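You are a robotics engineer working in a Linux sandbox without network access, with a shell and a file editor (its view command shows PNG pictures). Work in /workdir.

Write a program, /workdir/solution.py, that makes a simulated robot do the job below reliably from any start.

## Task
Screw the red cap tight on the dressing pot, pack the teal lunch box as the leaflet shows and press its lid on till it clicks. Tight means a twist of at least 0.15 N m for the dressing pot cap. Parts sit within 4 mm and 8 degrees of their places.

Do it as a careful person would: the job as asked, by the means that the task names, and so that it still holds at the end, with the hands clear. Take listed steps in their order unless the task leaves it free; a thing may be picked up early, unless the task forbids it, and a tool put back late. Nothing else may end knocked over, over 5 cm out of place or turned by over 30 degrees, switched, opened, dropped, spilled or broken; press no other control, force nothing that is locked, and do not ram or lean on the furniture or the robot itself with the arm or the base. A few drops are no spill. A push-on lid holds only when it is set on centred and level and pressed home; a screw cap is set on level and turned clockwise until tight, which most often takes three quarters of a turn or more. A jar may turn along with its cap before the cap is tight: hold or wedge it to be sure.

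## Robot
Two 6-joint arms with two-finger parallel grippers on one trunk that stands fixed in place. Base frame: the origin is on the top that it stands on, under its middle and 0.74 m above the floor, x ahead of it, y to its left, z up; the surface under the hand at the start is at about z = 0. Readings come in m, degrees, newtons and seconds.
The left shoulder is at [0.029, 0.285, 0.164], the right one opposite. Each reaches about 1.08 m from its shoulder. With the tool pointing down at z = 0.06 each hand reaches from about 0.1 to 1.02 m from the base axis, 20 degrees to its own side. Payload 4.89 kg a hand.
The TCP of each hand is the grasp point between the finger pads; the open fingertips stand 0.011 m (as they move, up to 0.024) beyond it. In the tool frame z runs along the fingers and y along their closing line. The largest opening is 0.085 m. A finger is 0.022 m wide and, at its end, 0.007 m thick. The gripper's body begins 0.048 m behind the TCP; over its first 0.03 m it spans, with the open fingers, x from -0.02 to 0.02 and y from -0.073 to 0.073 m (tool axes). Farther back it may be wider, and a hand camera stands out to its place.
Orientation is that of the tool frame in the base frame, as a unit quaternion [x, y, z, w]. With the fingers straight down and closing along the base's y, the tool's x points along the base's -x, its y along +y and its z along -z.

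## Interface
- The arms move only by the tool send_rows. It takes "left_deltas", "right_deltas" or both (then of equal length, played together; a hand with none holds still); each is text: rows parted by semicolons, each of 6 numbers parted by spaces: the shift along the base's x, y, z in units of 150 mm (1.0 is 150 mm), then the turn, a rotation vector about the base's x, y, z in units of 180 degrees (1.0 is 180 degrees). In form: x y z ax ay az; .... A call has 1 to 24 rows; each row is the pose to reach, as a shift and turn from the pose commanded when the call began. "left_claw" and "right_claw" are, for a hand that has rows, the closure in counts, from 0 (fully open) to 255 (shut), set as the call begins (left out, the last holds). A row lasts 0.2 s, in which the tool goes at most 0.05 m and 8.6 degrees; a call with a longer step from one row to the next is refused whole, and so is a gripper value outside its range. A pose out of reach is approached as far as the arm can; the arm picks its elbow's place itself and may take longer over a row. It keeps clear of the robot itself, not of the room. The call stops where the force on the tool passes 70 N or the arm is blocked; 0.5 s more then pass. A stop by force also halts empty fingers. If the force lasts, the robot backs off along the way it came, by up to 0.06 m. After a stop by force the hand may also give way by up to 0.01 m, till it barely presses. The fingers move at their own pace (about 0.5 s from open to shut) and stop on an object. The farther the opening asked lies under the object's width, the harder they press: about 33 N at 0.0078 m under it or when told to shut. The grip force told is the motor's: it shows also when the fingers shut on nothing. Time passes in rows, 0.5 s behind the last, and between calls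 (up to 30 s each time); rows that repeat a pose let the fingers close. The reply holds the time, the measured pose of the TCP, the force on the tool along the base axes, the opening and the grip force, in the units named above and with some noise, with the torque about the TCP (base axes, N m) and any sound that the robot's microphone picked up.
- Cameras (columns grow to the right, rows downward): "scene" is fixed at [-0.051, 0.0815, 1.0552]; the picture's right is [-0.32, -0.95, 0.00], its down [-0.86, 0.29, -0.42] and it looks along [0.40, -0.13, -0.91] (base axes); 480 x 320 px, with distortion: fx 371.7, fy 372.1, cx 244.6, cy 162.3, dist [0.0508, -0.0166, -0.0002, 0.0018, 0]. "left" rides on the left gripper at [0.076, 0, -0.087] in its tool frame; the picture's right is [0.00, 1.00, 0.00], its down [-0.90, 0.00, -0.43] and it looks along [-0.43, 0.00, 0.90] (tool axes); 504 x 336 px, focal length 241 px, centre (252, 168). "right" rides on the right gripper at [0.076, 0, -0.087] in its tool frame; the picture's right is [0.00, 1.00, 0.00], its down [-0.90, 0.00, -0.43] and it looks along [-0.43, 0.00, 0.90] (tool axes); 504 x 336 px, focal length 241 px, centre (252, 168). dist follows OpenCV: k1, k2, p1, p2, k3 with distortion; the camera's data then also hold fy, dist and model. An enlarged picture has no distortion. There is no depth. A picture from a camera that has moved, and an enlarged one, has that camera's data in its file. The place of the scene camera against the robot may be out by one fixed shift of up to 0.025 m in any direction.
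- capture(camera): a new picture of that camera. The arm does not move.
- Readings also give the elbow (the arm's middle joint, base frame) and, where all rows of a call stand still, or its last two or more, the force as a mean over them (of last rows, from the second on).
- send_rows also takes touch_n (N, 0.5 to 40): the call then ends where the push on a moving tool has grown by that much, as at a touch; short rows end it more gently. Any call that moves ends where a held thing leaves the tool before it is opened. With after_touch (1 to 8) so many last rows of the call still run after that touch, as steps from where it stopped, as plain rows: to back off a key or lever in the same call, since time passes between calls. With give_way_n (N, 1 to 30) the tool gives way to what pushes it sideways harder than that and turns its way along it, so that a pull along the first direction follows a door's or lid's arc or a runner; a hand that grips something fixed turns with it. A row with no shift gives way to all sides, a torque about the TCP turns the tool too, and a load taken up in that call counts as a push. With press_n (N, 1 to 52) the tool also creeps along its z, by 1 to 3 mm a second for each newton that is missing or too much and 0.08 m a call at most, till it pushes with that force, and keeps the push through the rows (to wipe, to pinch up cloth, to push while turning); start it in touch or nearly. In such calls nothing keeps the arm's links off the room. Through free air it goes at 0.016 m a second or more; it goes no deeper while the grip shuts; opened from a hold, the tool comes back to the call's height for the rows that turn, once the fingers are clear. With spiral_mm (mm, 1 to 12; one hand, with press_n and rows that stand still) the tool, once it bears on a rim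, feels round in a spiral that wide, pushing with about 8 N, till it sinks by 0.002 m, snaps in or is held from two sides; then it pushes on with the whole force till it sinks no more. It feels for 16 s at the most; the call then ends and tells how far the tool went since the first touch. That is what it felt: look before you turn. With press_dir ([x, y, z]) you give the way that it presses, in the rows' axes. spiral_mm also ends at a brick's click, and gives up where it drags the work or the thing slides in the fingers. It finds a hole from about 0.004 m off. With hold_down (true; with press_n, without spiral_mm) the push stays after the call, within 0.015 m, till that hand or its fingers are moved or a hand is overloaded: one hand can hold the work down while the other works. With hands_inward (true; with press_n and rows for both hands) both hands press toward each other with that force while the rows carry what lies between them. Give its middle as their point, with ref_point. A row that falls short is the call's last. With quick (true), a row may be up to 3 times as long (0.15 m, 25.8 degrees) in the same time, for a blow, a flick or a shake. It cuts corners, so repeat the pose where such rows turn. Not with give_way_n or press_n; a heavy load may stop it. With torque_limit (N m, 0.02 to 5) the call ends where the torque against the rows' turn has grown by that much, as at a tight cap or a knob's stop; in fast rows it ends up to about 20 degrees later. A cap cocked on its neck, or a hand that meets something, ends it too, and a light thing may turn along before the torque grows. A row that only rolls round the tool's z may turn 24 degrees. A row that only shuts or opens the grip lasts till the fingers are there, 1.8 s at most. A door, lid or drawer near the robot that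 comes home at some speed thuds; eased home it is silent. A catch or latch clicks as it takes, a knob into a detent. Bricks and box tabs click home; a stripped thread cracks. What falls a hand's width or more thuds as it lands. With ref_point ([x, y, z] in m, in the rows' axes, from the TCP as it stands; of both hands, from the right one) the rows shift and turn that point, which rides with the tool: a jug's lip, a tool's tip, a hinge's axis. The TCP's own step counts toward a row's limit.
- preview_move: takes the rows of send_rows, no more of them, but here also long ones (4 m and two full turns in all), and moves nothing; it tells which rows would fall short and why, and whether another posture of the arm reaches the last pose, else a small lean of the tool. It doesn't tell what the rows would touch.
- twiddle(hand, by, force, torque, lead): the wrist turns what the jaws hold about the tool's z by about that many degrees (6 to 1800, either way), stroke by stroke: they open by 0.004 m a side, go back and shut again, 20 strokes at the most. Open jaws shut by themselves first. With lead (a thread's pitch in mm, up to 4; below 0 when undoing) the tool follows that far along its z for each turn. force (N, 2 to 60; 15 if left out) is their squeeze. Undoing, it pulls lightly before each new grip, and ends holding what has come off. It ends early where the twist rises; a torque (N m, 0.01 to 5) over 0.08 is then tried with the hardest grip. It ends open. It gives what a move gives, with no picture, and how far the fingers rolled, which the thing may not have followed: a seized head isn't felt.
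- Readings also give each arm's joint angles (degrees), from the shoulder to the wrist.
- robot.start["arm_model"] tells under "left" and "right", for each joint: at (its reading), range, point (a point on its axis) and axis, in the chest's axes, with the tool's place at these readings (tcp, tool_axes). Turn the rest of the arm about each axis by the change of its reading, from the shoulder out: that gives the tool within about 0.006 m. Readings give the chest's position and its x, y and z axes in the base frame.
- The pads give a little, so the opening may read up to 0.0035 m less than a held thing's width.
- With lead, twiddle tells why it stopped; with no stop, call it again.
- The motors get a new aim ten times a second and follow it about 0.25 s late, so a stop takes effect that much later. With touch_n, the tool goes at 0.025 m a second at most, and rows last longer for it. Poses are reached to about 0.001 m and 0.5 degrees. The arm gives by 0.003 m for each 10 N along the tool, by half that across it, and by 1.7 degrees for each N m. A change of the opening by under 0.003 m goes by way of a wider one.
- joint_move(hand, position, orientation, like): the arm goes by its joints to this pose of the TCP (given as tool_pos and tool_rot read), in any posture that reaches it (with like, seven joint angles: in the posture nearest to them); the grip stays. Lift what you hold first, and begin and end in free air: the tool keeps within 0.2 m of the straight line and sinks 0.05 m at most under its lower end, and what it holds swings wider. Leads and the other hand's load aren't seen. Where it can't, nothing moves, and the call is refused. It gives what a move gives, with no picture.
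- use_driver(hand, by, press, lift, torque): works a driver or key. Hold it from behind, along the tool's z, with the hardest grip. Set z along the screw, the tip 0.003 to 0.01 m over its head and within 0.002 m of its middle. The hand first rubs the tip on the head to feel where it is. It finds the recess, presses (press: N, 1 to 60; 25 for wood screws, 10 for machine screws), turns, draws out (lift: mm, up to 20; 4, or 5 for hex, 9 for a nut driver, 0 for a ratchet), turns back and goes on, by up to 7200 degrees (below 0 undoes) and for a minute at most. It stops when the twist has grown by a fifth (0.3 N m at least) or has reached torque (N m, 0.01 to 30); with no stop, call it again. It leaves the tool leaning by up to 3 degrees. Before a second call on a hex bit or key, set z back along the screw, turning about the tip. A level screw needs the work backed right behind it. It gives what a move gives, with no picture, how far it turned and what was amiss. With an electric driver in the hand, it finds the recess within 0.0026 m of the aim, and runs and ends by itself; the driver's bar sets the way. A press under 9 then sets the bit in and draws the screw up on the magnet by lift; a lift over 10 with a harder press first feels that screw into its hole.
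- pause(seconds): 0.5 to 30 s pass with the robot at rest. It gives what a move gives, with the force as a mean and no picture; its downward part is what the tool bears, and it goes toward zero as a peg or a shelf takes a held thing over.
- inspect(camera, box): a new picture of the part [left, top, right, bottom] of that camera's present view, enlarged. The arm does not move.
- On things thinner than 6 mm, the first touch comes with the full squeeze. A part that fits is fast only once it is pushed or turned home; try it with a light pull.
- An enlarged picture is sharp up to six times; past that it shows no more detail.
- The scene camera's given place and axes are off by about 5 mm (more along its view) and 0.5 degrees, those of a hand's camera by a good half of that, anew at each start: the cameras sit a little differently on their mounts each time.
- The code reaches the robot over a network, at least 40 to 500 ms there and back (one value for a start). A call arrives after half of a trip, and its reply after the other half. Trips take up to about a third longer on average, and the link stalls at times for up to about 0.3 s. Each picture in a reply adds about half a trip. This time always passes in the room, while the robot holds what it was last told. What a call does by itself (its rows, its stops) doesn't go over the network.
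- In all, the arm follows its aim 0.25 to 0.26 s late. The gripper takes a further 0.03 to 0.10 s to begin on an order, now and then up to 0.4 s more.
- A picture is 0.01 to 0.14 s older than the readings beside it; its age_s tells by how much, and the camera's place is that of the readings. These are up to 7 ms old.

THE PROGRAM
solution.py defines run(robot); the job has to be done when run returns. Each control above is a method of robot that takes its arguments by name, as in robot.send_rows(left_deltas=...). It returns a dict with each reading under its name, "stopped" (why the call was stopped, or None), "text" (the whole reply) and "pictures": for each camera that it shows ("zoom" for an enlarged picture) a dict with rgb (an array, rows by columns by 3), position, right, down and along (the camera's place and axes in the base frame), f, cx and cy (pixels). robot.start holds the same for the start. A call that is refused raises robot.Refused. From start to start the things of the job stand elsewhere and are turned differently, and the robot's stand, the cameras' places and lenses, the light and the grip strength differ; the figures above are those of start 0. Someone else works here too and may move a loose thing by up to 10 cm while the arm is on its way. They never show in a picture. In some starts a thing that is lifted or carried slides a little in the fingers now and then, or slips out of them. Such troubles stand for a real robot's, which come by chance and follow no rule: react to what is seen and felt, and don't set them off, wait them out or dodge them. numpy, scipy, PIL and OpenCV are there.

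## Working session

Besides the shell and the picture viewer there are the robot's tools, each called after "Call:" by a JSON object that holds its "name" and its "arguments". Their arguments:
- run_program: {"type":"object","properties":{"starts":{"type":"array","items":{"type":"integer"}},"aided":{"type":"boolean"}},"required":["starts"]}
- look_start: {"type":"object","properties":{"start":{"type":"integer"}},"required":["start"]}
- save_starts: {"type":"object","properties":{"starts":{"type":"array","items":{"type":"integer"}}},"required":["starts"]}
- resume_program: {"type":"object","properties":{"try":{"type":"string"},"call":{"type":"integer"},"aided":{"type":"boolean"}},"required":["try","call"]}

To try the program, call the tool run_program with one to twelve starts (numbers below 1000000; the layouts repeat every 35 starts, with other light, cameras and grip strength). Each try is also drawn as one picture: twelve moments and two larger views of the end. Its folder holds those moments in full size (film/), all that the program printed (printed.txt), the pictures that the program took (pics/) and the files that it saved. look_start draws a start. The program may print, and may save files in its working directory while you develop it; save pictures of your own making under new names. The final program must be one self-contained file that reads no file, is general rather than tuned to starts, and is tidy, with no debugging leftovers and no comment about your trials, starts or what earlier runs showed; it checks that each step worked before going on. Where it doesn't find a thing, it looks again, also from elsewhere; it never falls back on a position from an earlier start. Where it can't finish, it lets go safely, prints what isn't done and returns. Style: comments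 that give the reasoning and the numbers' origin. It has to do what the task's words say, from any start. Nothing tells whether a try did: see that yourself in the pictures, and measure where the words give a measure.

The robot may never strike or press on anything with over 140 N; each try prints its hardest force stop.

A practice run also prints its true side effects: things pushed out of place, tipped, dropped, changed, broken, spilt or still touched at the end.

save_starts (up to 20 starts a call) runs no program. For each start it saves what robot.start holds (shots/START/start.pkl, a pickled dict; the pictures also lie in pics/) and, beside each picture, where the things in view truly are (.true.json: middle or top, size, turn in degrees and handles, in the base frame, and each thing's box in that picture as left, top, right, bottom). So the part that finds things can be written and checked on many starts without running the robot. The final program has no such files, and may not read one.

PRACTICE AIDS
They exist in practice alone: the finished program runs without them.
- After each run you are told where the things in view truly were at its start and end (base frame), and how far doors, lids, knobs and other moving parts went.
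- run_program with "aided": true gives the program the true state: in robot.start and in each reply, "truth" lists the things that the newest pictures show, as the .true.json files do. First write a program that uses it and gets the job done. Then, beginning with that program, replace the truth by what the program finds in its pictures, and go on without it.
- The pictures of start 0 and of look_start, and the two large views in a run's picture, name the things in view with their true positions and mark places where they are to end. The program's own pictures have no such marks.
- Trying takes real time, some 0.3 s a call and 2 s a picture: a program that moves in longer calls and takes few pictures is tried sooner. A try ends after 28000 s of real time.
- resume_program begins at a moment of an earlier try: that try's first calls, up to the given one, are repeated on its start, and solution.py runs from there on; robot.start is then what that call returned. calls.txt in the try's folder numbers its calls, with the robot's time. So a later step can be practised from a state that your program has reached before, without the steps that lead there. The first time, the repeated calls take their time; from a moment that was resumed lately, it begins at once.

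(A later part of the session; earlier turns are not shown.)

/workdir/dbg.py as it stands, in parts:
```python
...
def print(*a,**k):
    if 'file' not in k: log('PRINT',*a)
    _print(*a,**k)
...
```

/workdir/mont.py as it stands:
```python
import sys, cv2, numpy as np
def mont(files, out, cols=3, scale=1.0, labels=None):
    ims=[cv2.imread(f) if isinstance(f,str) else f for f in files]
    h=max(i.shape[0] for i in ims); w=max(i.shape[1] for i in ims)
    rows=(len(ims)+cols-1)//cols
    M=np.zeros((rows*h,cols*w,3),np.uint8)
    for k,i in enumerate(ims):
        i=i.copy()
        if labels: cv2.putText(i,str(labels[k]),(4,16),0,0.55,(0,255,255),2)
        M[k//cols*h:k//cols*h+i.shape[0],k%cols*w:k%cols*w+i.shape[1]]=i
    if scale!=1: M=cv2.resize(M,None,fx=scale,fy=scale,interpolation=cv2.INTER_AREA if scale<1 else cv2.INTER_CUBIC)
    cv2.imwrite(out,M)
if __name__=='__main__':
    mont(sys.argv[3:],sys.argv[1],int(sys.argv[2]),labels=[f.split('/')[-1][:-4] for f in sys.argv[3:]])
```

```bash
PAD = 0.008         # the pads bear on a thing about this far behind the fingertips
STEEPEST = 52       # the tool leans no more than this near the table

# pose: the part's, as one of its look-alike turns.  grasp: the tool's pose in that frame.
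Plan = namedtuple('Plan', 'cost hand part pose grasp width opening goal', defaults=[None])


def pinch_pose(yaw, width, tips, slide=0.0, lean=0.0):
    """The tool's pose in a part's frame; leaning, it keeps the finger's lower corner at the tips' height."""
    height = tips + PAD * abs(np.cos(np.radians(lean))) + 0.011 * abs(np.sin(np.radians(lean)))
    return (turn(Z * yaw) @ pointing_down([slide, 0, height], 0, lean)) @ shift(Z * (PAD - fingertip(width)))


def above(tool, opening):
    """Tool poses drawn back along their own line till the empty hand is above the clutter."""
    balls = place_balls(tool, gripper_balls(opening))
    rise = np.maximum(CLUTTER + WAY_MARGIN + 0.002 - (balls[..., 2] - balls[..., 3]).min(1), 0.04)
    tool = tool.copy()
    tool[:, :3, 3] -= tool[:, :3, 2] * (rise / np.maximum(-tool[:, 2, 2], 0.5))[:, None]
    return tool


def find_grasps(cell, part, square):
    """The clear ways to take a part where it lies, the best first.  A square grasp is the one
    straight from its top that it is packed by."""
    pose = cell.table.poses[part]
    if not part.turns and tilt_of(pose) > 3:
        level = apply(inverse(pose), pose[:3, 3] + np.cross(Z, pose[:3, 2]))
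        pose = pose @ turn(Z * np.degrees(np.arctan2(-level[0], level[1])))
    poses = [pose @ turn(Z * angle) for angle in range(0, 360, 360 // part.turns if part.turns else 15)]
    plans = []
    for rank, (yaw, width, tips, slides) in enumerate(part.pinches[:1] if square else part.pinches):
        options = [(0.06 * abs(lean) + 150 * abs(slide) + rank, pose, pinch_pose(yaw + back, width, tips, slide, lean))
                   for pose in poses for back in ((0, 180) if part.turns == 1 else (0,)) for slide in slides
                   for lean in ([0] if square else range(-180, 180, 15))]
        tools = np.array([pose @ grasp for _, pose, grasp in options])
        # Fingers that close up or down a slope would push the part over before they meet it.
        steep = (-tools[:, 2, 2] > np.cos(np.radians(STEEPEST))) & (np.abs(tools[:, 2, 1]) < 0.42)
        options, tools = list(itertools.compress(options, steep)), tools[steep]
        for hand, play in itertools.product(cell.hands.values(), (0.024, 0.014, 0.008) if options else ()):
            opening = min(width + play, FULL_OPENING)
            high = above(tools, opening)
            checks = [hand.air(tools, width, (part,), 0), hand.air(tools, opening, (part,), 0),
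                      hand.air(shift(Z * 0.085) @ tools, width, (part,), 0)]
            checks += [hand.air(tools + (high - tools) * share, opening, (part,), 0) for share in (0.25, 0.5, 1)]
            body, things = np.min(checks, 0)
            costs = (cell.whim(len(tools)) - 120 * play - 100 * np.minimum(body, 0.03) - 400 * np.minimum(things, 0.006)
                     + 8 * np.linalg.norm(tools[:, :3, 3] - hand.foot, axis=1) + 6 * np.abs(tools[:, 2, 1]))
            plans += [Plan(options[k][0] + costs[k], hand, part, *options[k][1:], width, opening)
                      for k in np.flatnonzero((body > 0) & (things > 0.0005))]
    return sorted(plans, key=lambda plan: plan.cost)


def choose_goal(hand, grasp, goals, costs, release=None):
    """Of some poses for a part, the cheapest that the hand can bring it to: (cost, pose), or None.
    release: (part, opening), if the opened fingers are to be checked against the things there."""
    tools = goals @ grasp
    order = np.flatnonzero(-tools[:, 2, 2] > np.cos(np.radians(STEEPEST)))
    order = order[np.argsort(costs[order])[:300]]
    if not len(order):
        return None
    tools, (part, opening) = tools[order], release or (None, 0.05)
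    (body, things), high = hand.air(tools, opening, (part,), 0), hand.air(above(tools, opening), opening)
    body = np.min([body, high[0], hand.air(shift(Z * 0.085) @ tools, opening)[0]], 0)
    good = (body > 0.002) & (high[1] > 0.01) & ((things > 0.0005) | (release is None))
    totals = np.where(good, costs[order] - 100 * np.minimum(body, 0.03), np.inf)
    return (totals.min(), goals[order[totals.argmin()]]) if good.any() else None


def choose_free_place(cell, hand, part, grasp, opening, rest, near, places):
    """A free place close to a point for a part held by a grasp; places keeps the lists made so far."""
    if hand not in places:
        goals, costs = cell.table.free_places(part, hand, turn(rest))
        places[hand] = goals, costs + 12 * np.linalg.norm(goals[:, :3, 3] - near, axis=1) + cell.whim(len(goals)) / 3
    return choose_goal(hand, grasp, *places[hand], (part, opening))


def ways_to_rest(part):
    """Upright; failing that on its side, from where the next move can stand it up."""
    return [0 * Z] + [rest for rest in part.topples if abs(rest).max() == 90]


def best_plan(plans, goal_for):
    """The cheapest of the first few grasps that have a goal, or None."""
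    found = []
    for plan in plans[:400]:
        if goal := goal_for(plan):
            found.append(plan._replace(cost=plan.cost + goal[0], goal=goal[1]))
        if len(found) == 10:
            break
    return min(found, key=lambda plan: plan.cost, default=None)


def pick(cell, plan):
    """Take a part up, after a last look from right above it."""
    hand, part = plan.hand, plan.part
    hand.set_opening(plan.opening)
    hand.go(above((plan.pose @ plan.grasp)[None], plan.opening)[0], then=[plan.pose @ plan.grasp])
    fit = Fit(part, [hand.picture(part.around(plan.pose, 0.012))], plan.pose, spreads(0.003, 0.003, 1e-4, 0.1, 0.1, 2), FAR_REACH[2:])
    if fit.share < 0.5 or gap(fit.pose, plan.pose)[0] > 0.005:
        raise Trouble(f'the {part.name} has moved')
    tool = fit.pose @ plan.grasp
    hand.settle(above(tool[None], plan.opening)[0])
    if hand.feel(tool, 5) and gap(hand.pose, tool)[0] > 0.003:
        raise Trouble(f'the fingers met something on their way to the {part.name}')
    hand.grasp(plan.width)
    hand.take(part, fit.pose)
    hand.withdraw()


def measure_load(hand, views=()):
    """Measure how the part lies in the fingers: it may have slid or swung about the pads."""
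    part, guess = hand.load, hand.pose @ hand.load_pose
    views = [hand.picture(part.around(guess, 0.012)), *views]
    pads = hand.pose @ shift(Z * (fingertip(hand.opening) - PAD))
    best = Fit(part, views, guess, IN_THE_FINGERS, FAR_REACH[2:], pads)
    for swing in (0, -15, 15, -30, 30):
        if best.share < 0.75:
            fit = Fit(part, views, pads @ turn(Y * swing) @ inverse(pads) @ guess, 2 * IN_THE_FINGERS, FAR_REACH, pads)
            best = fit if fit.share > best.share + 0.05 else best
    if best.share < 0.5:
        raise Trouble(f'the {part.name} does not lie in the fingers as it should')
    hand.load_pose = inverse(hand.pose) @ best.pose


def release(hand, play):
    """Open the fingers by a little, and leave."""
    hand.set_opening(hand.opening + play)
    hand.let_go()
    hand.withdraw()


def set_down(hand, goal):
    """Lower the load from above a free place until it touches, and let go."""
    tool = goal @ inverse(hand.load_pose)
    hand.settle(hand.raised(tool))
    hand.feel(shift(-Z * 0.012) @ tool)
    release(hand, 0.014)


def set_aside(cell, hand):
    """Put what the hand holds on a free place nearby."""
    part = hand.load
    hand.withdraw()
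    try:
        measure_load(hand)
    except Trouble:
        pass        # the touch will still find the table
    for rest in ways_to_rest(part):
        if goal := choose_free_place(cell, hand, part, inverse(hand.load_pose), hand.opening + 0.014, rest, hand.pose[:3, 3], {}):
            hand.go(hand.raised(goal[1] @ inverse(hand.load_pose)))
            return set_down(hand, goal[1])
    raise Trouble(f'there is no free place for the {part.name}')


def relocate(cell, part, near):
    """Move a part that has toppled, or that no hand can take squarely, to a flat and roomy place."""
    grasps = find_grasps(cell, part, square=False)
    for rest in ways_to_rest(part):
        places = {}
        plan = best_plan(grasps, lambda plan: choose_free_place(
            cell, plan.hand, part, plan.grasp, plan.width + 0.014, rest, near, places))
        if plan:
            pick(cell, plan)
            plan.hand.go(plan.hand.raised(plan.goal @ plan.grasp))
            measure_load(plan.hand)
            set_down(plan.hand, plan.goal)
            return cell.locate(part)
    raise Trouble(f'no hand can take the {part.name} where it lies')


def fetch(cell, part, goal_for, near):
    """Take a part squarely, by a grasp that has a goal; move it first if there is none."""
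    for _ in range(4):
        if plan := best_plan(find_grasps(cell, part, square=True), goal_for):
            pick(cell, plan)
            return plan
        relocate(cell, part, near)
    raise Trouble(f'the {part.name} cannot be taken squarely')


E
cat > src/80_cap.py <<'E'
# ---------------------------------------------------------------------------------------------
# The cap

THREAD_START = 0.051    # height of the cap's lower edge where it sits on the first thread
RUN_DOWN = 540          # degrees; 4 mm of a 3 mm thread take 480
TIGHT = 0.30            # N m: twice what is asked, and well above the sensor's noise of 0.03


def turned_about(axis, tool, angle):
    """A tool pose turned anticlockwise about the z axis of another pose."""
    return axis @ turn(Z * angle) @ inverse(axis) @ tool


def cap_grasp(pot, yaw=0):
    return pot @ turn(Z * yaw) @ pinch_pose(*CAPPED_POT.pinches[0][:3])


def find_stroke(hand, pot):
    """The longest clear clockwise stroke over the standing pot: (first yaw, degrees), or None."""
    yaws = np.arange(0, 360, 10)
    tools = np.array([cap_grasp(shift(pot[:3, 3]), yaw) for yaw in yaws])
    body, things = hand.air(tools, 0.06, (POT, CAP), 0)
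    air = np.min([body, things - 0.003, hand.air(shift(Z * 0.06) @ tools, 0.06)[0]], 0)
    for steps in range(16, 7, -2):
        least = np.min([np.roll(air, k) for k in range(-1, steps + 2)], 0)
        if least.max() > 0:
            return yaws[least.argmax()], 10 * steps
    return None


def stand_pot(cell):
    """Get the pot to stand flat where a hand can turn over it.  Returns that hand and its stroke."""
    for _ in range(4):
        pot = cell.table.poses[POT]
        for hand in sorted(cell.hands.values(), key=lambda hand: np.linalg.norm(hand.foot - pot[:3, 3])):
            if tilt_of(pot) < 2.5 and pot[2, 3] < 2 * BOARD_TOP and (stroke := find_stroke(hand, pot)):
                return hand, stroke
        relocate(cell, POT, pot[:3, 3])
    raise Trouble('the pot does not come to stand where it can be capped')


def screw_cap_on(cell):
    """Set the cap on the standing pot and run it down.  Ends with the capped pot in a hand."""
    cell.locate(POT)
    hand, (yaw, stroke) = stand_pot(cell)
    pot = shift(cell.table.poses[POT][:3, 3]) @ turn(Z * yaw)
    cell.locate(CAP)
    fetch(cell, CAP, lambda plan: plan.hand is hand and (0, pot), pot[:3, 3])
    for _ in range(3):
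        hand.go(pot @ shift(Z * 0.105) @ inverse(hand.load_pose), then=[cap_grasp(pot, -a) for a in range(0, stroke + 1, 40)])
        measure_load(hand)
        fit = Fit(POT, [hand.picture(POT.around(pot, 0.012))], pot, ON_THE_TABLE / [10, 10, 1, 1, 1, 1000], FAR_REACH[2:])
        if fit.share < 0.5:
            raise Trouble('the pot has moved')
        pot = cell.table.poses[POT] = fit.pose
        hand.load_pose = squared(hand.load_pose)
        seated = pot @ shift(Z * THREAD_START) @ inverse(hand.load_pose)
        hand.settle(shift(Z * 0.02) @ seated)
        hand.feel(shift(-Z * 0.004) @ seated)
        if hand.pose[2, 3] < seated[2, 3] + 0.003:      # on the rim it would be 5 mm higher
            break
        hand.follow([shift(Z * 0.03) @ hand.pose])
    else:
        raise Trouble('the cap does not go over the neck')

    # Pressed on the table, the pot stays put against the light friction of the thread.
    hand.load = None
    del cell.table.poses[POT]
    cell.table.poses[CAPPED_POT] = pot
    for done in range(0, RUN_DOWN, stroke):
        if done:
            hand.set_opening(0.056)
            hand.follow([cap_grasp(pot) @ shift(-Z * 0.0015 * max(0, 2 - done / 160))], angle=20)
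            hand.grasp(CAP.size[0])
        rows = [turned_about(pot, hand.pose, -angle) for angle in np.linspace(0, min(stroke, RUN_DOWN - done), 22)]
        hand.send([hand.pose] * 2 + rows, press_n=12)
        hand.ease(12)
    hand.set_opening(0.056)
    hand.follow([cap_grasp(pot, -stroke / 2)], angle=20)
    hand.grasp(CAP.size[0])
    hand.take(CAPPED_POT, pot)
    hand.withdraw()
    return hand


def side_grasp(pot, lean):
    """The tool's pose for holding the pot's body from the side, well under the cap."""
    return pot @ pointing_down([0, 0, 0.016], 0 if lean > 0 else 180, lean) @ shift(Z * (0.012 - fingertip(POT.size[0])))


def find_meeting(cell, hand):
    """A pose in the air for the pot that hangs in the hand, at which the other hand can hold it
    from the side that faces away from this hand's camera.  Returns it and that hand's lean."""
    x, y, _ = cell.table.leaflet_foot
    options = [(shift([px, py, height]) @ turn(Z * yaw), lean)
               for px in x - np.array([0.06, 0.12, 0.18]) for py in y + np.arange(-0.3, 0.31, 0.1)
               for height, lean in ((0.125, -90), (0.16, -90), (0.19, 90)) for yaw in range(0, 360, 20)]
    pots = np.array([pot for pot, _ in options])
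    sides = np.array([side_grasp(*option) for option in options])
    tops = [pots @ turn(Z * angle) @ inverse(hand.load_pose) for angle in (30, 0, -30)]
    body, things = np.min([hand.air(top) for top in tops]
                          + [hand.other.air(sides @ shift(-Z * back), 0.07) for back in (0, 0.09)], 0)
    over_box = block_gap(np.insert(pots[:, None, :3, 3] * [1, 1, 0], 3, 0, axis=2), cell.table.poses[BOX], BOX.size / 2)
    costs = (cell.whim(len(pots)) + 40 * pots[:, 2, 3] - 100 * np.minimum(body, 0.04) - 30 * np.minimum(over_box, 0.1)
             + 5 * np.linalg.norm(pots[:, :3, 3] - hand.pose[:3, 3], axis=1))
    for k in np.argsort(costs):
        if body[k] > 0.005 and things[k] > WAY_MARGIN:
            arms = [np.concatenate(solve_arm(h.side, poses)[2:], 1) for h, poses in
                    ((hand, np.array([top[k] for top in tops])), (hand.other, sides[k] @ np.array([np.eye(4), shift(-Z * 0.09)])))]
            if ball_gap(arms[0], arms[1].reshape(-1, 4)).min() > 0.06:
                return options[k]
    raise Trouble('the hands find no room to meet')


def tighten_cap(cell, hand):
    """Twist the cap tight while the other hand holds the pot; on the table the pot would turn along."""
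    holder = hand.other
    hand.load_pose = squared(hand.load_pose)
    pot, lean = find_meeting(cell, hand)
    holder.set_opening(0.07)
    hand.go(pot @ inverse(hand.load_pose))
    holder.go(side_grasp(pot, lean) @ shift(-Z * 0.09), other_stays=True)
    view = holder.picture(CAPPED_POT.around(pot, 0.015))
    if Fit(POT, [view], pot, IN_THE_FINGERS.max() * FREE).share < 0.4:
        raise Trouble('the pot has not come along with its cap')
    measure_load(hand, [view])
    pot = hand.pose @ squared(hand.load_pose)
    hand.follow([turned_about(pot, hand.pose, 30)])
    start = hand.pose
    try:
        holder.settle(side_grasp(pot, lean) @ shift(-Z * 0.06))
        if holder.feel(side_grasp(pot, lean)) or gap(holder.pose, side_grasp(pot, lean))[0] > 0.004:
            raise Trouble('the holding hand did not get round the pot')
        holder.grasp(POT.size[0])
        for _ in range(14):
            if hand.send([turned_about(pot, hand.pose, -2.5 * (k + 1)) for k in range(24)], torque_limit=TIGHT):
                break
            hand.set_opening(0.056)
            hand.follow([start], angle=20)
            hand.grasp(CAP.size[0])
        else:
            raise Trouble('the cap does not come tight')
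    finally:
        holder.set_opening(0.07)
        holder.follow([side_grasp(pot, lean) @ shift(-Z * 0.09)], step=0.02)
    set_aside(cell, hand)


def cap_pot(cell):
    if CAPPED_POT in cell.table.poses:
        cell.locate(CAPPED_POT)
        hand = fetch(cell, CAPPED_POT, lambda plan: (0, None), cell.table.poses[CAPPED_POT][:3, 3]).hand
    else:
        hand = screw_cap_on(cell)
    tighten_cap(cell, hand)


E
cat > src/90_job.py <<'E'
# ---------------------------------------------------------------------------------------------
# Packing the box

def fetch_for_box(cell, part):
    """Take a part by a grasp with which it can go to its place.  Returns the hand, and the
    part's place in the box's frame."""
    box = cell.table.poses[BOX]
    goals = np.array([box @ shift(PLACES[part]) @ turn(Z * yaw) for yaw in ((0,) if part.turns == 1 else (0, 180))])
    plan = fetch(cell, part, lambda plan: choose_goal(plan.hand, plan.grasp, goals, cell.whim(len(goals))), box[:3, 3])
    return plan.hand, inverse(box) @ plan.goal


def misfit(table, part, pose):
    """How far a part is from its place in the box: (distance, angle)."""
    place = table.place_of(part, pose)
    return np.linalg.norm(apply(pose, part.middle) - apply(place, part.middle)), gap(pose, place)[1]


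def sits_right(table, fit):
    """Within 4 mm and 8 degrees is asked; the rest is left for the error of measuring."""
    distance, angle = misfit(table, fit.part, fit.pose)
    return fit.share > 0.5 and distance < 0.0034 and angle < 6


def pack(cell, part):
    table = cell.table
    if misfit(table, part, cell.locate(part))[0] > 0.0034:
        hand, place = fetch_for_box(cell, part)
        for _ in range(4):
            hand.go(hand.raised(table.poses[BOX] @ place @ inverse(hand.load_pose)))
            measure_load(hand)
            box = Fit(BOX, [hand.picture(BOX.around(table.poses[BOX]))], table.poses[BOX], ON_THE_TABLE / 10, FAR_REACH[2:])
            if box.share < 0.55:
                cell.locate(BOX)
                continue
            table.move_box(box.pose)
            if not part.turns:
                hand.load_pose = squared(hand.load_pose)
            tool = box.pose @ place @ inverse(hand.load_pose)
            tool[2, 3] += max(0, LOWEST_TIPS[part] - apply(tool, Z * fingertip(hand.opening))[2])
            hand.settle(shift(Z * (CLUTTER + 0.006 - PLACES[part][2])) @ box.pose @ place @ inverse(hand.load_pose))
            hand.feel(tool)
            if hand.pose[2, 3] < tool[2, 3] + 0.004:
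                break
            hand.withdraw()
        else:
            raise Trouble(f'the {part.name} does not go into its cell')
        release(hand, 0.005)
        table.poses[part] = table.place_of(part, table.poses[part])
    fit, = cell.look_into_box([part])
    if not sits_right(table, fit):
        raise Trouble(f'the {part.name} does not sit in its place')
    table.packed.append(part)


def close_box(cell):
    table = cell.table
    cell.locate(LID)
    hand, place = fetch_for_box(cell, LID)
    hand.go(hand.raised(table.poses[BOX] @ place @ inverse(hand.load_pose)))
    measure_load(hand)
    tool = table.poses[BOX] @ place @ inverse(hand.load_pose)
    hand.settle(shift(Z * 0.016) @ tool)
    hand.feel(shift(-Z * 0.002) @ tool)
    if hand.pose[2, 3] > tool[2, 3] + 0.006:
        hand.send([hand.pose] * 4, press_n=10, spiral_mm=4)
    heard = cell.reading['text']
    for force in (15, 25, 35, 45):
        hand.send([hand.pose] * 6, press_n=force)
        heard += cell.reading['text']
        if 'snap' in heard or 'click' in heard:
            break
    hand.ease(force)
    if 'snap' not in heard and 'click' not in heard:
        raise Trouble('the lid does not click')
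    release(hand, 0.014)


# ---------------------------------------------------------------------------------------------
# The job

def recover(cell):
    """After a setback: get the hands empty and up out of the clutter."""
    for hand in cell.hands.values():
        if not hand.load:
            if hand.read('grip_force') > 3:
                hand.set_opening(hand.opening + 0.012)
            hand.withdraw()
    for hand in cell.hands.values():
        if hand.load:
            set_aside(cell, hand)


def persist(cell, step, *arguments):
    """Try a step till it works.  Returns whether it did."""
    for cell.setbacks in range(6):
        try:
            recover(cell)
            step(cell, *arguments)
            return True
        except Trouble as trouble:
            print(f'Setback: {trouble}.')
    return False


def run(robot):
    cell = Cell(robot)
    steps = [('find the parts', Cell.explore), ('screw the cap tight', cap_pot)]
    steps += [(f'pack the {part.name}', pack, part) for part in LOWEST_TIPS]
    steps += [('press the lid on', close_box)]
    while steps and persist(cell, *steps[0][1:]):
        steps.pop(0)
    persist(cell, recover)
    for hand in cell.hands.values():
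        hand.follow([shift(Z * 0.05) @ hand.pose])
    print('Not done: ' + ', '.join(step[0] for step in steps) + '.' if steps else 'The lunch box is packed and shut.')
E
python - <<'E'
p='/workdir/src/45_table.py'; s=open(p).read()
s=s.replace('''        self.poses = {}

''','''        self.poses = {}
        self.packed = []

    def place_of(self, part, pose=None):
        """A part's place in the box; of its look-alike turns, the one nearest to a pose (its own)."""
        place = self.poses[BOX] @ shift(PLACES[part])
        yaw = yaw_of(inverse(place) @ (self.poses[part] if pose is None else pose))
        return place @ turn(Z * (np.round(yaw * part.turns / 360) * 360 / part.turns if part.turns else yaw))

    def move_box(self, pose):
        for part in self.packed:
            self.poses[part] = pose @ inverse(self.poses[BOX]) @ self.poses[part]
        self.poses[BOX] = pose

''',1)
open(p,'w').write(s)
p='/workdir/src/50_hand.py'; s=open(p).read()
s=s.replace('''    def let_go(self):''','''    def take(self, part, pose):
        """Note that the fingers hold the part that lay at a pose; they have centred it."""
        self.load, self.load_pose = part, inverse(self.pose) @ pose
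        self.load_pose[1, 3] -= apply(self.load_pose, part.middle)[1]
        self.cell.table.poses.pop(part, None)

    def let_go(self):''')
s=s.replace('''    def raised(self, pose, balls=None):''','''    def ease(self, force):
        """End a push.  It has left the arm's aim 0.3 mm deeper for each newton than the tool is."""
        self.send([self.pose @ shift(-Z * 0.0003 * force)])

    def raised(self, pose):''').replace("self.tool_balls() if balls is None else balls)[0]","self.tool_balls())[0]")
open(p,'w').write(s)
p='/workdir/src/70_handle.py'; s=open(p).read()
s=s.replace('''def release(hand''','''def squared(load_pose):
    """The pose of a round part in the fingers, turned about its axis to face as its pinch does."""
    closing = load_pose[1, :3]
    return load_pose @ turn(Z * np.degrees(np.arctan2(-closing[0], closing[1])))


def release(hand''')
open(p,'w').write(s)
E
cat > dbg.py <<'E'


# ---- development harness (never part of the final file)
import time as _time, pickle as _pickle, traceback as _tb
np.set_printoptions(linewidth=200,suppress=True)
_N={BOX:'teal lunch box',ICE:'ice brick',SALAD:'salad tub',CHICKPEAS:'chickpea tub',POT:'dressing pot',FORK:'lunch fork',CAP:'dressing pot cap',LID:'lunch box lid',CAPPED_POT:'dressing pot'}
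_T={}; _S={'calls':0,'pics':0,'cell':None}; _LOG=open('log.txt','w')
def log(*a):
    c=_S['cell']; print(f"[{_S['calls']:3d} p{_S['pics']:3d} t{c.reading['time']:.0f}]",*a,file=_LOG); _LOG.flush()
_print=print
def print(*a,**k):
    if 'file' not in k: log('PRINT',*a)
    _print(*a,**k)
class _Spy:
    def __init__(s,r): s.r=r; s.Refused=r.Refused; s.start=r.start
    def __getattr__(s,k):
        def f(**kw):
            r=getattr(s.r,k)(**kw); _S['calls']+=1; _S['pics']+=len(r.get('pictures') or {})
            for t in r.get('truth',[]): _T[t['name']]=t
            x=[l for l in r['text'].split('\n') if l.startswith('heard')]
            o={k:v for k,v in kw.items() if not k.endswith('deltas')}
            if k=='send_rows' and (x or r.get('stopped') or {'press_n','torque_limit','touch_n'}&set(o)):
                d='left' if 'left_deltas' in kw else 'right'
                log('    ',d[0],o,(np.array(r[d+'_tool_pos'])*1000).round(1),'j6',r[d+'_joint angles'][-1],'F',r[d+'_ft_force'],'T',r[d+'_wrist_torque'],r[d+'_opening'],(r.get('stopped') or '')[:130],x)
            return r
        return f
def _err(part,pose):
    t=_T.get(_N.get(part))
    if not t: return f'{(apply(pose,part.middle)*1000).round(0)} tilt {tilt_of(pose):.1f} yaw {yaw_of(pose):.0f}'
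    mid=apply(pose,POT.middle if part is CAPPED_POT else part.middle); per=360/part.turns if part.turns else 1e-9
    return f"at {(mid*1000).round(0)} err {((mid-t['centre'])*1000).round(1)} tilt {tilt_of(pose):.1f}/{t['tilt']} dyaw {(yaw_of(pose)-t['yaw']+per/2)%per-per/2:.1f}"
def _wrap(owner,name,after=None,before=None):
    g=globals(); f=getattr(owner,name) if owner else g[name]
    def w(*a,**k):
        if before: log(name,before(*a,**k))
        r=f(*a,**k)
        if after: log(name,after(r,*a,**k))
        return r
    setattr(owner,name,w) if owner else g.__setitem__(name,w)
_FI=Fit.__init__
def _fi(s,part,views,*a,**k):
    _FI(s,part,views,*a,**k); _S['fit']=s; _S.setdefault('fits',[]).append(s)
Fit.__init__=_fi
def _f(f): return 'none' if f is None else f"{f.part.name} {_err(f.part,f.pose)} sh {f.shares.round(2)} n {f.tried} doubt {f.doubt[:3].max()*1000:.1f}"
_wrap(Cell,'calibrate',lambda r,c,h:f"{h.side} {_f(_S['fit'])} mount {(h.mount[:3,3]*1000).round(1)} {turn_between(np.eye(4),h.mount).round(2)}")
_wrap(Cell,'examine',lambda r,c,p,x:_f(r))
_wrap(Cell,'overview',before=lambda c:'')
_wrap(Cell,'look_into_box',lambda r,c,p:' | '.join(_f(f)+f' misfit {np.round(np.array(misfit(c.table,f.part,f.pose))*[1000,1],1)}' for f in r))
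_wrap(None,'pick',lambda r,c,p:f"grip {p.hand.grip} {p.hand.read('grip_force')}",lambda c,p:f"{p.part.name} {p.hand.side} cost {p.cost:.1f} lean {180-tilt_of(p.grasp):.0f} open {p.opening:.3f} tool yaw {yaw_of(p.pose@p.grasp@turn(Y*180)):.0f} goal {None if p.goal is None else p.goal[:3,3].round(3)}")
_ml=measure_load
def measure_load(h,views=()):
    b=h.load_pose.copy(); _S['fits']=[]
    try: _ml(h,views)
    finally: log('in hand',h.load.name,_err(h.load,h.pose@h.load_pose),'moved',((apply(h.load_pose,h.load.middle)-apply(b,h.load.middle))*1000).round(1),turn_between(b,h.load_pose).round(1),'sh',[round(float(f.share),2) for f in _S['fits']],_S['fits'][0].tried)
_wrap(Table,'move_box',lambda r,t,p:_err(BOX,p))
_wrap(Hand,'feel',lambda r,h,g,f=4:f"{r} off {((h.pose[:3,3]-g[:3,3])*1000).round(1)} last fit {_f(_S['fit'])}")
_wrap(None,'relocate',before=lambda c,p,n:p.name)
_wrap(None,'set_aside',before=lambda c,h:h.load.name)
_wrap(None,'find_meeting',lambda r,c,h:f'{r[0][:3,3].round(3)} yaw {yaw_of(r[0]):.0f} lean {r[1]}')
_wrap(None,'stand_pot',lambda r,c:f'{r[0].side} {r[1]}')
_fo=Hand.follow
def _follow(self,way,*a,**k):
    try: _fo(self,way,*a,**k)
    except NoWay as e:
        log('FELL',self.side,self.pose[:3,3].round(3),way[-1][:3,3].round(3),self.read('joint angles'),np.round(self.air(self.pose[None]),3).ravel(),ball_gap(self.balls(self.pose[None]),self.other.balls(self.other.pose[None])).round(3),[l for l in self.cell.reading['text'].split('\n') if not l.startswith(('left_','right_','chest'))]); raise
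Hand.follow=_follow
_CI=Cell.__init__
def _ci(s,r): _CI(s,r); _S['cell']=s
Cell.__init__=_ci
_run=run
def run(robot):
    t0=_time.time(); c0=_time.process_time()
    try: _run(_Spy(robot))
    except Exception:
        log(_tb.format_exc()); raise
    finally: _print(f"real {_time.time()-t0:.0f} cpu {_time.process_time()-c0:.0f} calls {_S['calls']} pics {_S['pics']}")
E
cat > mk.sh <<'E'
cat src/*.py > final.py; cat final.py dbg.py "$@" > solution.py; python -c "
import ast;ast.parse(open('solution.py').read())"; python -m pyflakes final.py 2>/dev/null; wc -l final.py
E
sh mk.sh; python -c "import sys;print(sys.version)"; cd /tmp && python -c "exec(open('/workdir/solution.py').read())"
```

```text
1670 final.py
3.13.15 (main, Aug  5 2026, 12:25:43) [GCC 15.3.0]
```

Call:
{"name": "run_program", "arguments": {"starts": [13], "aided": true}}

```text
start 13: the program ran to its end; ended at 953 s after 468 calls; force stops 0; side effects: none; picture: runs/017_start13/film.png
truly, at the start (base frame, m): teal lunch box middle [0.345, 0.026, 0.033], turned -88.0 degrees; ice brick middle [0.346, 0.2, 0.016], turned 6.0 degrees; salad tub middle [0.367, 0.335, 0.028], turned -60.0 degrees; chickpea tub middle [0.231, -0.273, 0.036], turned 1.0 degrees; dressing pot middle [0.176, -0.029, 0.028], turned -154.0 degrees; lunch fork middle [0.255, 0.282, 0.02], turned -94.0 degrees; dressing pot cap middle [0.254, -0.39, 0.014], turned -178.0 degrees; lunch box lid middle [0.396, -0.265, 0.026], turned -90.0 degrees; lunch box leaflet middle [0.605, -0.059, 0.133], turned -89.0 degrees; grey lunch box board middle [0.356, -0.265, 0.004], turned -90.0 degrees; white lunch box board middle [0.278, 0.28, 0.008], turned -94.0 degrees
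truly, at the end (base frame, m): teal lunch box middle [0.343, 0.027, 0.033], turned -87.0 degrees; ice brick middle [0.346, 0.2, 0.016], turned 6.0 degrees; salad tub middle [0.367, 0.335, 0.028], turned -60.0 degrees; chickpea tub middle [0.231, -0.273, 0.036], turned 1.0 degrees; dressing pot middle [0.512, 0.282, 0.021], turned 141.0 degrees; lunch fork middle [0.255, 0.282, 0.02], turned -94.0 degrees; dressing pot cap middle [0.254, -0.39, 0.014], turned -178.0 degrees; lunch box lid middle [0.396, -0.265, 0.026], turned -90.0 degrees; white lunch box board middle [0.278, 0.28, 0.008], turned -94.0 degrees; lunch box leaflet middle [0.605, -0.059, 0.133], turned -89.0 degrees
Setback: the fingers met something on their way to the dressing pot.
Setback: the fingers met something on their way to the dressing pot.
Setback: the dressing pot slipped out of the fingers.
Setback: there is no clear way for the left hand.
Setback: the pot does not come to stand where it can be capped.
Setback: the dressing pot slipped out of the fingers.
Not done: screw the cap tight, pack the ice brick, pack the salad tub, pack the capped dressing pot, pack the chickpea tub, pack the fork, press the lid on.
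real 1322 cpu 187 calls 468 pics 187
```

```bash
cd /workdir; wc -l src/*; cut -c1-250 runs/017_start13/log.txt | head -90
```

```text
   90 src/10_head.py
  128 src/20_parts.py
  304 src/30_vision.py
   55 src/35_spot.py
  119 src/40_body.py
   70 src/45_table.py
  286 src/50_hand.py
  155 src/60_search.py
  190 src/70_handle.py
  157 src/80_cap.py
  116 src/90_job.py
 1670 total
[ 19 p  9 t40] calibrate right lunch box at [346.  26.  33.] err [ 1.  -0.4  0. ] tilt 0.0/0 dyaw -0.2 sh [0.88 0.78 0.62 0.79] n [165 160 122 165] doubt 0.1 mount [ 1.  -1.6 -9.5] [0.28 0.54 0.11]
[ 29 p 14 t60] calibrate left lunch box at [346.  26.  33.] err [ 1.  -0.3 -0. ] tilt 0.0/0 dyaw -0.0 sh [0.98 0.83 0.73 0.82] n [165 157 122 165] doubt 0.1 mount [-2.3 -0.8 -1. ] [ 0.   -0.13  0.04]
[ 35 p 18 t68] examine lid at [ 396. -264.   26.] err [ 0.4  0.5 -0. ] tilt 0.0/0 dyaw -0.1 sh [0.87 0.93] n [169 162] doubt 0.1
[ 41 p 22 t76] examine ice brick at [346. 200.  16.] err [ 0.5  0.4 -0. ] tilt 0.0/0 dyaw 0.0 sh [0.72 0.82] n [120 120] doubt 0.1
[ 47 p 26 t84] examine salad tub at [368. 336.  27.] err [ 1.1  0.5 -0.9] tilt 0.3/0 dyaw -0.1 sh [0.97 1.  ] n [116 116] doubt 0.2
[ 53 p 30 t92] examine fork at [255. 282.  20.] err [-0.2 -0.1  0.3] tilt 10.1/0 dyaw 0.1 sh [0.93 0.96] n [120 123] doubt 0.2
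[ 60 p 34 t104] examine chickpea tub at [ 230. -273.   36.] err [-0.7  0.3  0. ] tilt 0.0/0 dyaw -0.8 sh [0.44 0.66] n [105 108] doubt 0.1
[ 66 p 38 t112] examine chickpea tub at [ 231. -273.   36.] err [-0.2  0.  -0. ] tilt 0.0/0 dyaw 0.0 sh [0.85 0.62] n [108 117] doubt 0.1
[ 72 p 42 t123] examine dressing pot at [176. -29.  23.] err [-0.1  0.  -5. ] tilt 179.4/0 dyaw -0.0 sh [0.6  0.82] n [77 74] doubt 0.3
[ 80 p 46 t140] examine cap at [ 254. -390.   13.] err [-0.2 -0.1 -0.8] tilt 17.5/19 dyaw 0.0 sh [0.74 0.99] n [77 85] doubt 0.2
[ 87 p 50 t154] examine dressing pot at [176. -29.  20.] err [-0.  -0.5 -7.6] tilt 178.5/0 dyaw 0.0 sh [0.48 0.77] n [79 70] doubt 0.3
[ 94 p 54 t167] examine dressing pot at [176. -28.  25.] err [-0.4  0.6 -3.1] tilt 4.2/0 dyaw -0.0 sh [0.58 0.59] n [76 54] doubt 0.4
[ 94 p 54 t167] overview 
[110 p 63 t198] examine dressing pot at [175. -30.  27.] err [-1.  -0.7 -1.4] tilt 2.3/0 dyaw 0.0 sh [0.39 0.57] n [94 88] doubt 0.3
[116 p 67 t206] examine dressing pot at [176. -30.  20.] err [ 0.2 -0.7 -7.8] tilt 178.1/0 dyaw -0.0 sh [0.47 0.9 ] n [85 81] doubt 0.3
[116 p 67 t206] relocate dressing pot
[116 p 67 t206] pick dressing pot right cost 7.8 lean 135 open 0.066 tool yaw -24 goal [0.196 0.152 0.021]
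[123 p 68 t223]      r {'touch_n': 5} [199.  -41.1  40.4] j6 44.8 F [-0.7, -1.1, 1.2] T [-0.08, -0.16, 0.01] 0.0662 stopped in row 21 (right hand): the force on the tool changed by as much as was asked; the commanded pose now lies on the row's li []
[123 p 68 t228] feel True off [13.5 -6.7 17.1] last fit dressing pot at [176. -30.  20.] err [ 0.4 -1.  -7.8] tilt 178.1/0 dyaw -0.0 sh [0.62] n [112] doubt 0.1
[123 p 68 t228] PRINT Setback: the fingers met something on their way to the dressing pot.
[130 p 72 t237] examine dressing pot at [176. -29.  27.] err [ 0.1  0.4 -0.8] tilt 4.5/0 dyaw -0.0 sh [0.53 0.58] n [ 59 100] doubt 0.2
[136 p 76 t246] examine dressing pot at [176. -29.  21.] err [ 0.3  0.2 -6.7] tilt 178.6/0 dyaw -0.0 sh [0.46 0.93] n [87 70] doubt 0.5
[136 p 76 t246] relocate dressing pot
[136 p 76 t246] pick dressing pot right cost 3.0 lean 135 open 0.066 tool yaw 21 goal [ 0.516 -0.496  0.021]
[143 p 77 t264]      r {'touch_n': 5} [196.9 -20.8  38. ] j6 16.9 F [0.6, -0.5, -0.4] T [-0.01, 0.0, 0.01] 0.0662 stopped in row 22 (right hand): the force on the tool changed by as much as was asked; the commanded pose now lies on the row's li []
[143 p 77 t270] feel True off [11.6  5.1 13.7] last fit dressing pot at [176. -30.  21.] err [-0.2 -0.6 -6.7] tilt 178.6/0 dyaw 0.0 sh [0.87] n [113] doubt 0.1
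[143 p 77 t270] PRINT Setback: the fingers met something on their way to the dressing pot.
[150 p 81 t278] examine dressing pot at [181. -26.  23.] err [ 5.1  3.4 -5.4] tilt 160.3/0 dyaw -0.0 sh [0.64 0.47] n [75 79] doubt 0.4
[156 p 85 t289] examine dressing pot at [176. -30.  28.] err [-0.5 -1.5 -0. ] tilt 0.0/0 dyaw -0.0 sh [0.54 0.33] n [78 90] doubt 0.1
[156 p 85 t289] overview 
[174 p 94 t328] examine dressing pot at [175. -30.  20.] err [-1.  -0.6 -7.9] tilt 179.2/0 dyaw -0.0 sh [0.85 0.68] n [68 65] doubt 0.3
[174 p 94 t328] relocate dressing pot
[174 p 94 t328] pick dressing pot left cost -1.6 lean 135 open 0.066 tool yaw -66 goal [ 0.24  -0.11   0.021]
[182 p 95 t348]      l {'touch_n': 5} [178.8 -38.3  23.9] j6 -4.6 F [0.1, -0.9, -0.4] T [-0.01, 0.01, 0.01] 0.0661  []
[182 p 95 t353] feel False off [-0.6 -0.2  0.9] last fit dressing pot at [175. -29.  20.] err [-0.7  0.2 -7.9] tilt 179.2/0 dyaw -0.0 sh [0.67] n [112] doubt 0.1
[184 p 95 t357] pick grip 0.042 21.5
[187 p 96 t365] in hand dressing pot at [240. -78. 109.] err [-0.2 10.6 -0. ] tilt 84.0/89 dyaw 0.0 moved [-2.2 -0.2  1.8] [ 0.5 -6.3  0.8] sh [0.84] [120]
[191 p 96 t368]      l {'touch_n': 4} [239.6 -88.5  33.7] j6 159.6 F [0.5, -0.5, 0.5] T [0.05, 0.03, 0.0] 0.042 stopped in row 22 (left hand): the force on the tool changed by as much as was asked; the commanded pose now lies on the row's lin []
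[191 p 96 t374] feel True off [-0.3 -0.4 13.8] last fit dressing pot at [240. -78. 109.] err [-0.2 15.6 85. ] tilt 84.0/83 dyaw 0.0 sh [0.84] n [120] doubt 0.2
[200 p100 t391] examine dressing pot at [231. -92.  14.] err [-4.2  2.1 -7.1] tilt 86.7/90 dyaw 0.0 sh [0.31 0.58] n [86 88] doubt 0.4
[206 p104 t404] examine dressing pot at [234. -94.  21.] err [-0.7  0.2 -0.1] tilt 95.5/90 dyaw 0.0 sh [0.96 0.33] n [ 98 102] doubt 0.2
[206 p104 t404] overview 
[223 p113 t438] examine dressing pot at [235. -95.  21.] err [-0.1 -0.6  0.2] tilt 89.7/90 dyaw 0.0 sh [0.41 0.82] n [91 96] doubt 0.3
[229 p117 t449] examine dressing pot at [235. -94.  21.] err [ 0.1 -0.   0.4] tilt 89.7/90 dyaw -0.0 sh [0.51 0.66] n [102 103] doubt 0.3
[229 p117 t449] overview 
[245 p126 t479] examine dressing pot at [235. -94.  22.] err [-0.  -0.2  0.5] tilt 89.8/90 dyaw 0.0 sh [0.99 0.78] n [93 82] doubt 0.2
[245 p126 t479] relocate dressing pot
[245 p126 t479] pick dressing pot left cost -5.3 lean 45 open 0.050 tool yaw -89 goal [0.52  0.278 0.   ]
[253 p127 t498]      l {'touch_n': 5} [ 235.5 -111.4   30.5] j6 -18.6 F [0.3, 0.5, 0.4] T [0.0, 0.02, 0.0] 0.0503  []
[253 p127 t504] feel False off [ 0.3  0.5 -0.4] last fit dressing pot at [235. -94.  21.] err [-0.4 -0.3 -0.4] tilt 89.8/90 dyaw -0.0 sh [0.81] n [128] doubt 0.2
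[255 p127 t508] pick grip 0.0419 21.8
[258 p128 t514] in hand dressing pot at [522. 277. 117.] err [0.7 0.2 0.2] tilt 5.4/2 dyaw 0.0 moved [-1.  -0.1  0.7] [-0.3 -5.2  0.3] sh [0.59, 0.71, 0.6, 0.68, 0.59, 0.59] [100]
[262 p128 t518]      l {'touch_n': 4} [511.2 273.1  84.4] j6 37.9 F [0.1, 0.1, -0.4] T [-0.02, -0.01, -0.02] 0.0002 stopped in row 13 (left hand): the held thing left the tool; the commanded pose is now the measured one []
[262 p128 t522] PRINT Setback: the dressing pot slipped out of the fingers.
[270 p132 t529] examine dressing pot at [565. 275.  29.] err [ 1.1  0.1 -5.4] tilt 95.7/37 dyaw 0.0 sh [0.71 0.43] n [96 92] doubt 0.3
[276 p136 t539] examine dressing pot at [563. 276.  33.] err [-1.   0.5 -1. ] tilt 34.4/37 dyaw -0.0 sh [0.97 0.61] n [93 96] doubt 0.2
[276 p136 t539] relocate dressing pot
[276 p136 t539] pick dressing pot left cost -25.0 lean 15 open 0.066 tool yaw 28 goal [0.54  0.318 0.   ]
[283 p137 t552]      l {'touch_n': 5} [571.  273.3  49.8] j6 31.6 F [-0.2, -1.0, -0.2] T [0.02, 0.02, 0.02] 0.0664  []
[283 p137 t557] feel False off [ 0.2 -0.4 -0.3] last fit dressing pot at [563. 276.  33.] err [-1.   0.8 -1. ] tilt 34.4/37 dyaw 0.0 sh [0.91] n [121] doubt 0.1
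[285 p137 t561] pick grip 0.0423 21.7
[287 p138 t564] in hand dressing pot at [541. 317. 117.] err [ 1.  -0.6 -1.4] tilt 1.7/5 dyaw -0.0 moved [-1.  -0.3  0.4] [ 1.   1.3 -0.3] sh [0.87] [97]
[291 p138 t567]      l {'touch_n': 4} [536.2 319.7  46.1] j6 -37.7 F [0.4, -0.2, -0.7] T [0.01, -0.02, 0.01] 0.0423 stopped in row 22 (left hand): the force on the tool changed by as much as was asked; the commanded pose now lies on the row's lin []
[291 p138 t572] feel True off [ 0.6 -0.3 11.2] last fit dressing pot at [541. 317. 117.] err [ 1.  -0.6 87.6] tilt 1.7/2 dyaw -0.0 sh [0.87] n [97] doubt 0.4
[299 p142 t582] examine dressing pot at [538. 318.  22.] err [-0.6 -0.2 -5.8] tilt 179.3/0 dyaw -0.0 sh [0.76 0.63] n [99 84] doubt 0.3
[299 p142 t582] relocate dressing pot
[299 p142 t582] pick dressing pot left cost -12.3 lean 135 open 0.066 tool yaw -139 goal [0.526 0.313 0.021]
[306 p143 t599]      l {'touch_n': 5} [531.4 311.8  24.6] j6 -135.7 F [-1.5, 0.2, 0.4] T [0.01, -0.04, 0.02] 0.0663  []
[306 p143 t604] feel False off [ 0.6 -0.3 -0.2] last fit dressing pot at [539. 319.  22.] err [-0.5  0.8 -5.8] tilt 179.4/0 dyaw 0.0 sh [0.75] n [113] doubt 0.1
[308 p143 t608] pick grip 0.042 21.9
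[311 p144 t617] in hand dressing pot at [541. 340. 103.] err [ 4.   7.  -3.9] tilt 97.2/91 dyaw -0.0 moved [1.4 0.2 4.4] [0.2 7.4 0.3] sh [0.91] [120]
[315 p144 t620]      l {'touch_n': 4} [537.8 330.8  33.6] j6 69.0 F [-0.1, 0.2, -0.9] T [-0.01, -0.01, 0.01] 0.042 stopped in row 22 (left hand): the force on the tool changed by as much as was asked; the commanded pose now lies on the row's lin []
[315 p144 t626] feel True off [ 1.  -0.7 11.6] last fit dressing pot at [541. 340. 103.] err [ 5.  11.  80.1] tilt 97.2/97 dyaw -0.0 sh [0.91] n [120] doubt 1.4
[323 p148 t636] examine dressing pot at [535. 326.  21.] err [-0.1  0.  -0.3] tilt 88.1/90 dyaw -0.0 sh [0.88 1.  ] n [86 89] doubt 0.3
[323 p148 t636] relocate dressing pot
[323 p148 t636] pick dressing pot left cost -26.6 lean 45 open 0.066 tool yaw 59 goal [0.54  0.278 0.   ]
[330 p149 t651]      l {'touch_n': 5} [526.1 311.5  31.9] j6 70.2 F [0.6, 0.6, -0.4] T [-0.02, 0.0, -0.03] 0.066  []
[330 p149 t657] feel False off [0.1 0.3 0.6] last fit dressing pot at [535. 326.  21.] err [-0.1  0.  -0.5] tilt 88.1/90 dyaw 0.0 sh [0.78] n [115] doubt 0.1
[332 p149 t661] pick grip 0.0419 21.5
[335 p150 t669] in hand dressing pot at [540. 277. 115.] err [-1.5 -0.7  0.1] tilt 5.3/3 dyaw 0.0 moved [-1.4 -0.2 -0.2] [ 0.1 -4.9  0. ] sh [0.75] [92]
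[339 p150 t673]      l {'touch_n': 4} [530.3 271.8  45.8] j6 -144.9 F [-0.6, 0.4, -0.8] T [-0.01, -0.03, -0.02] 0.0415 stopped in row 22 (left hand): the force on the tool changed by as much as was asked; the commanded pose now lies on the row's lin 
[339 p150 t678] feel True off [ 0.1  0.2 12.3] last fit dressing pot at [540. 277. 115.] err [-1.5 -0.7 86.1] tilt 5.3/2 dyaw 0.0 sh [0.75] n [92] doubt 0.7
[347 p154 t690] examine dressing pot at [542. 277.  23.] err [-0.4 -0.7 -4.7] tilt 177.9/0 dyaw 0.0 sh [0.64 0.68] n [76 73] doubt 0.3
[347 p154 t690] relocate dressing pot
[347 p154 t690] pick dressing pot left cost -12.8 lean 135 open 0.050 tool yaw 144 goal [0.516 0.264 0.021]
[348 p154 t700] PRINT Setback: there is no clear way for the left hand.
[354 p158 t708] examine dressing pot at [542. 278.  22.] err [-0.4 -0.3 -6.5] tilt 179.1/0 dyaw -0.0 sh [0.69 0.66] n [81 74] doubt 0.2
[354 p158 t708] relocate dressing pot
[354 p158 t708] pick dressing pot left cost -5.7 lean 135 open 0.066 tool yaw -160 goal [0.516 0.264 0.021]
[361 p159 t726]      l {'touch_n': 5} [532.2 275.5  23.7] j6 -156.9 F [-0.1, 0.0, 0.6] T [0.0, -0.02, 0.02] 0.0661  []
```

```bash
cd /workdir; ls runs/017_start13/pics | grep png | sed -n 38,70p | tr '\n' ' '; python - <<'E'
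import glob
from mont import mont
f=sorted(glob.glob('runs/017_start13/pics/*.png'))
z=[x for x in f if 'zoom' in x]
print(len(f),len(z))
import re
sel=[x for x in f[:] if 'zoom' in x]
idx=[f.index(x) for x in sel]
pick=[x for x in sel if f.index(x) in (32,33,34,35,36,37,38,39,40,41,42,43,44,45,46,47,48,49,50,51,52,53,54,55,56)]
mont(pick[:12],'v/m.png',4,0.7,labels=[x[-14:] for x in pick])
E
```

```text
075_right.png 076_zoom.png 078_right.png 079_zoom.png 082_right.png 083_zoom.png 085_right.png 086_zoom.png 090_right.png 091_zoom.png 095_right.png 096_zoom.png 099_right.png 100_zoom.png 104_left.png 105_zoom.png 107_left.png 108_zoom.png 112_right.png 113_zoom.png 116_right.png 118_right.png 120_right.png 123_left.png 125_left.png 127_right.png 128_zoom.png 131_right.png 132_zoom.png 134_right.png 135_zoom.png 137_right.png 138_zoom.png 190 91
```

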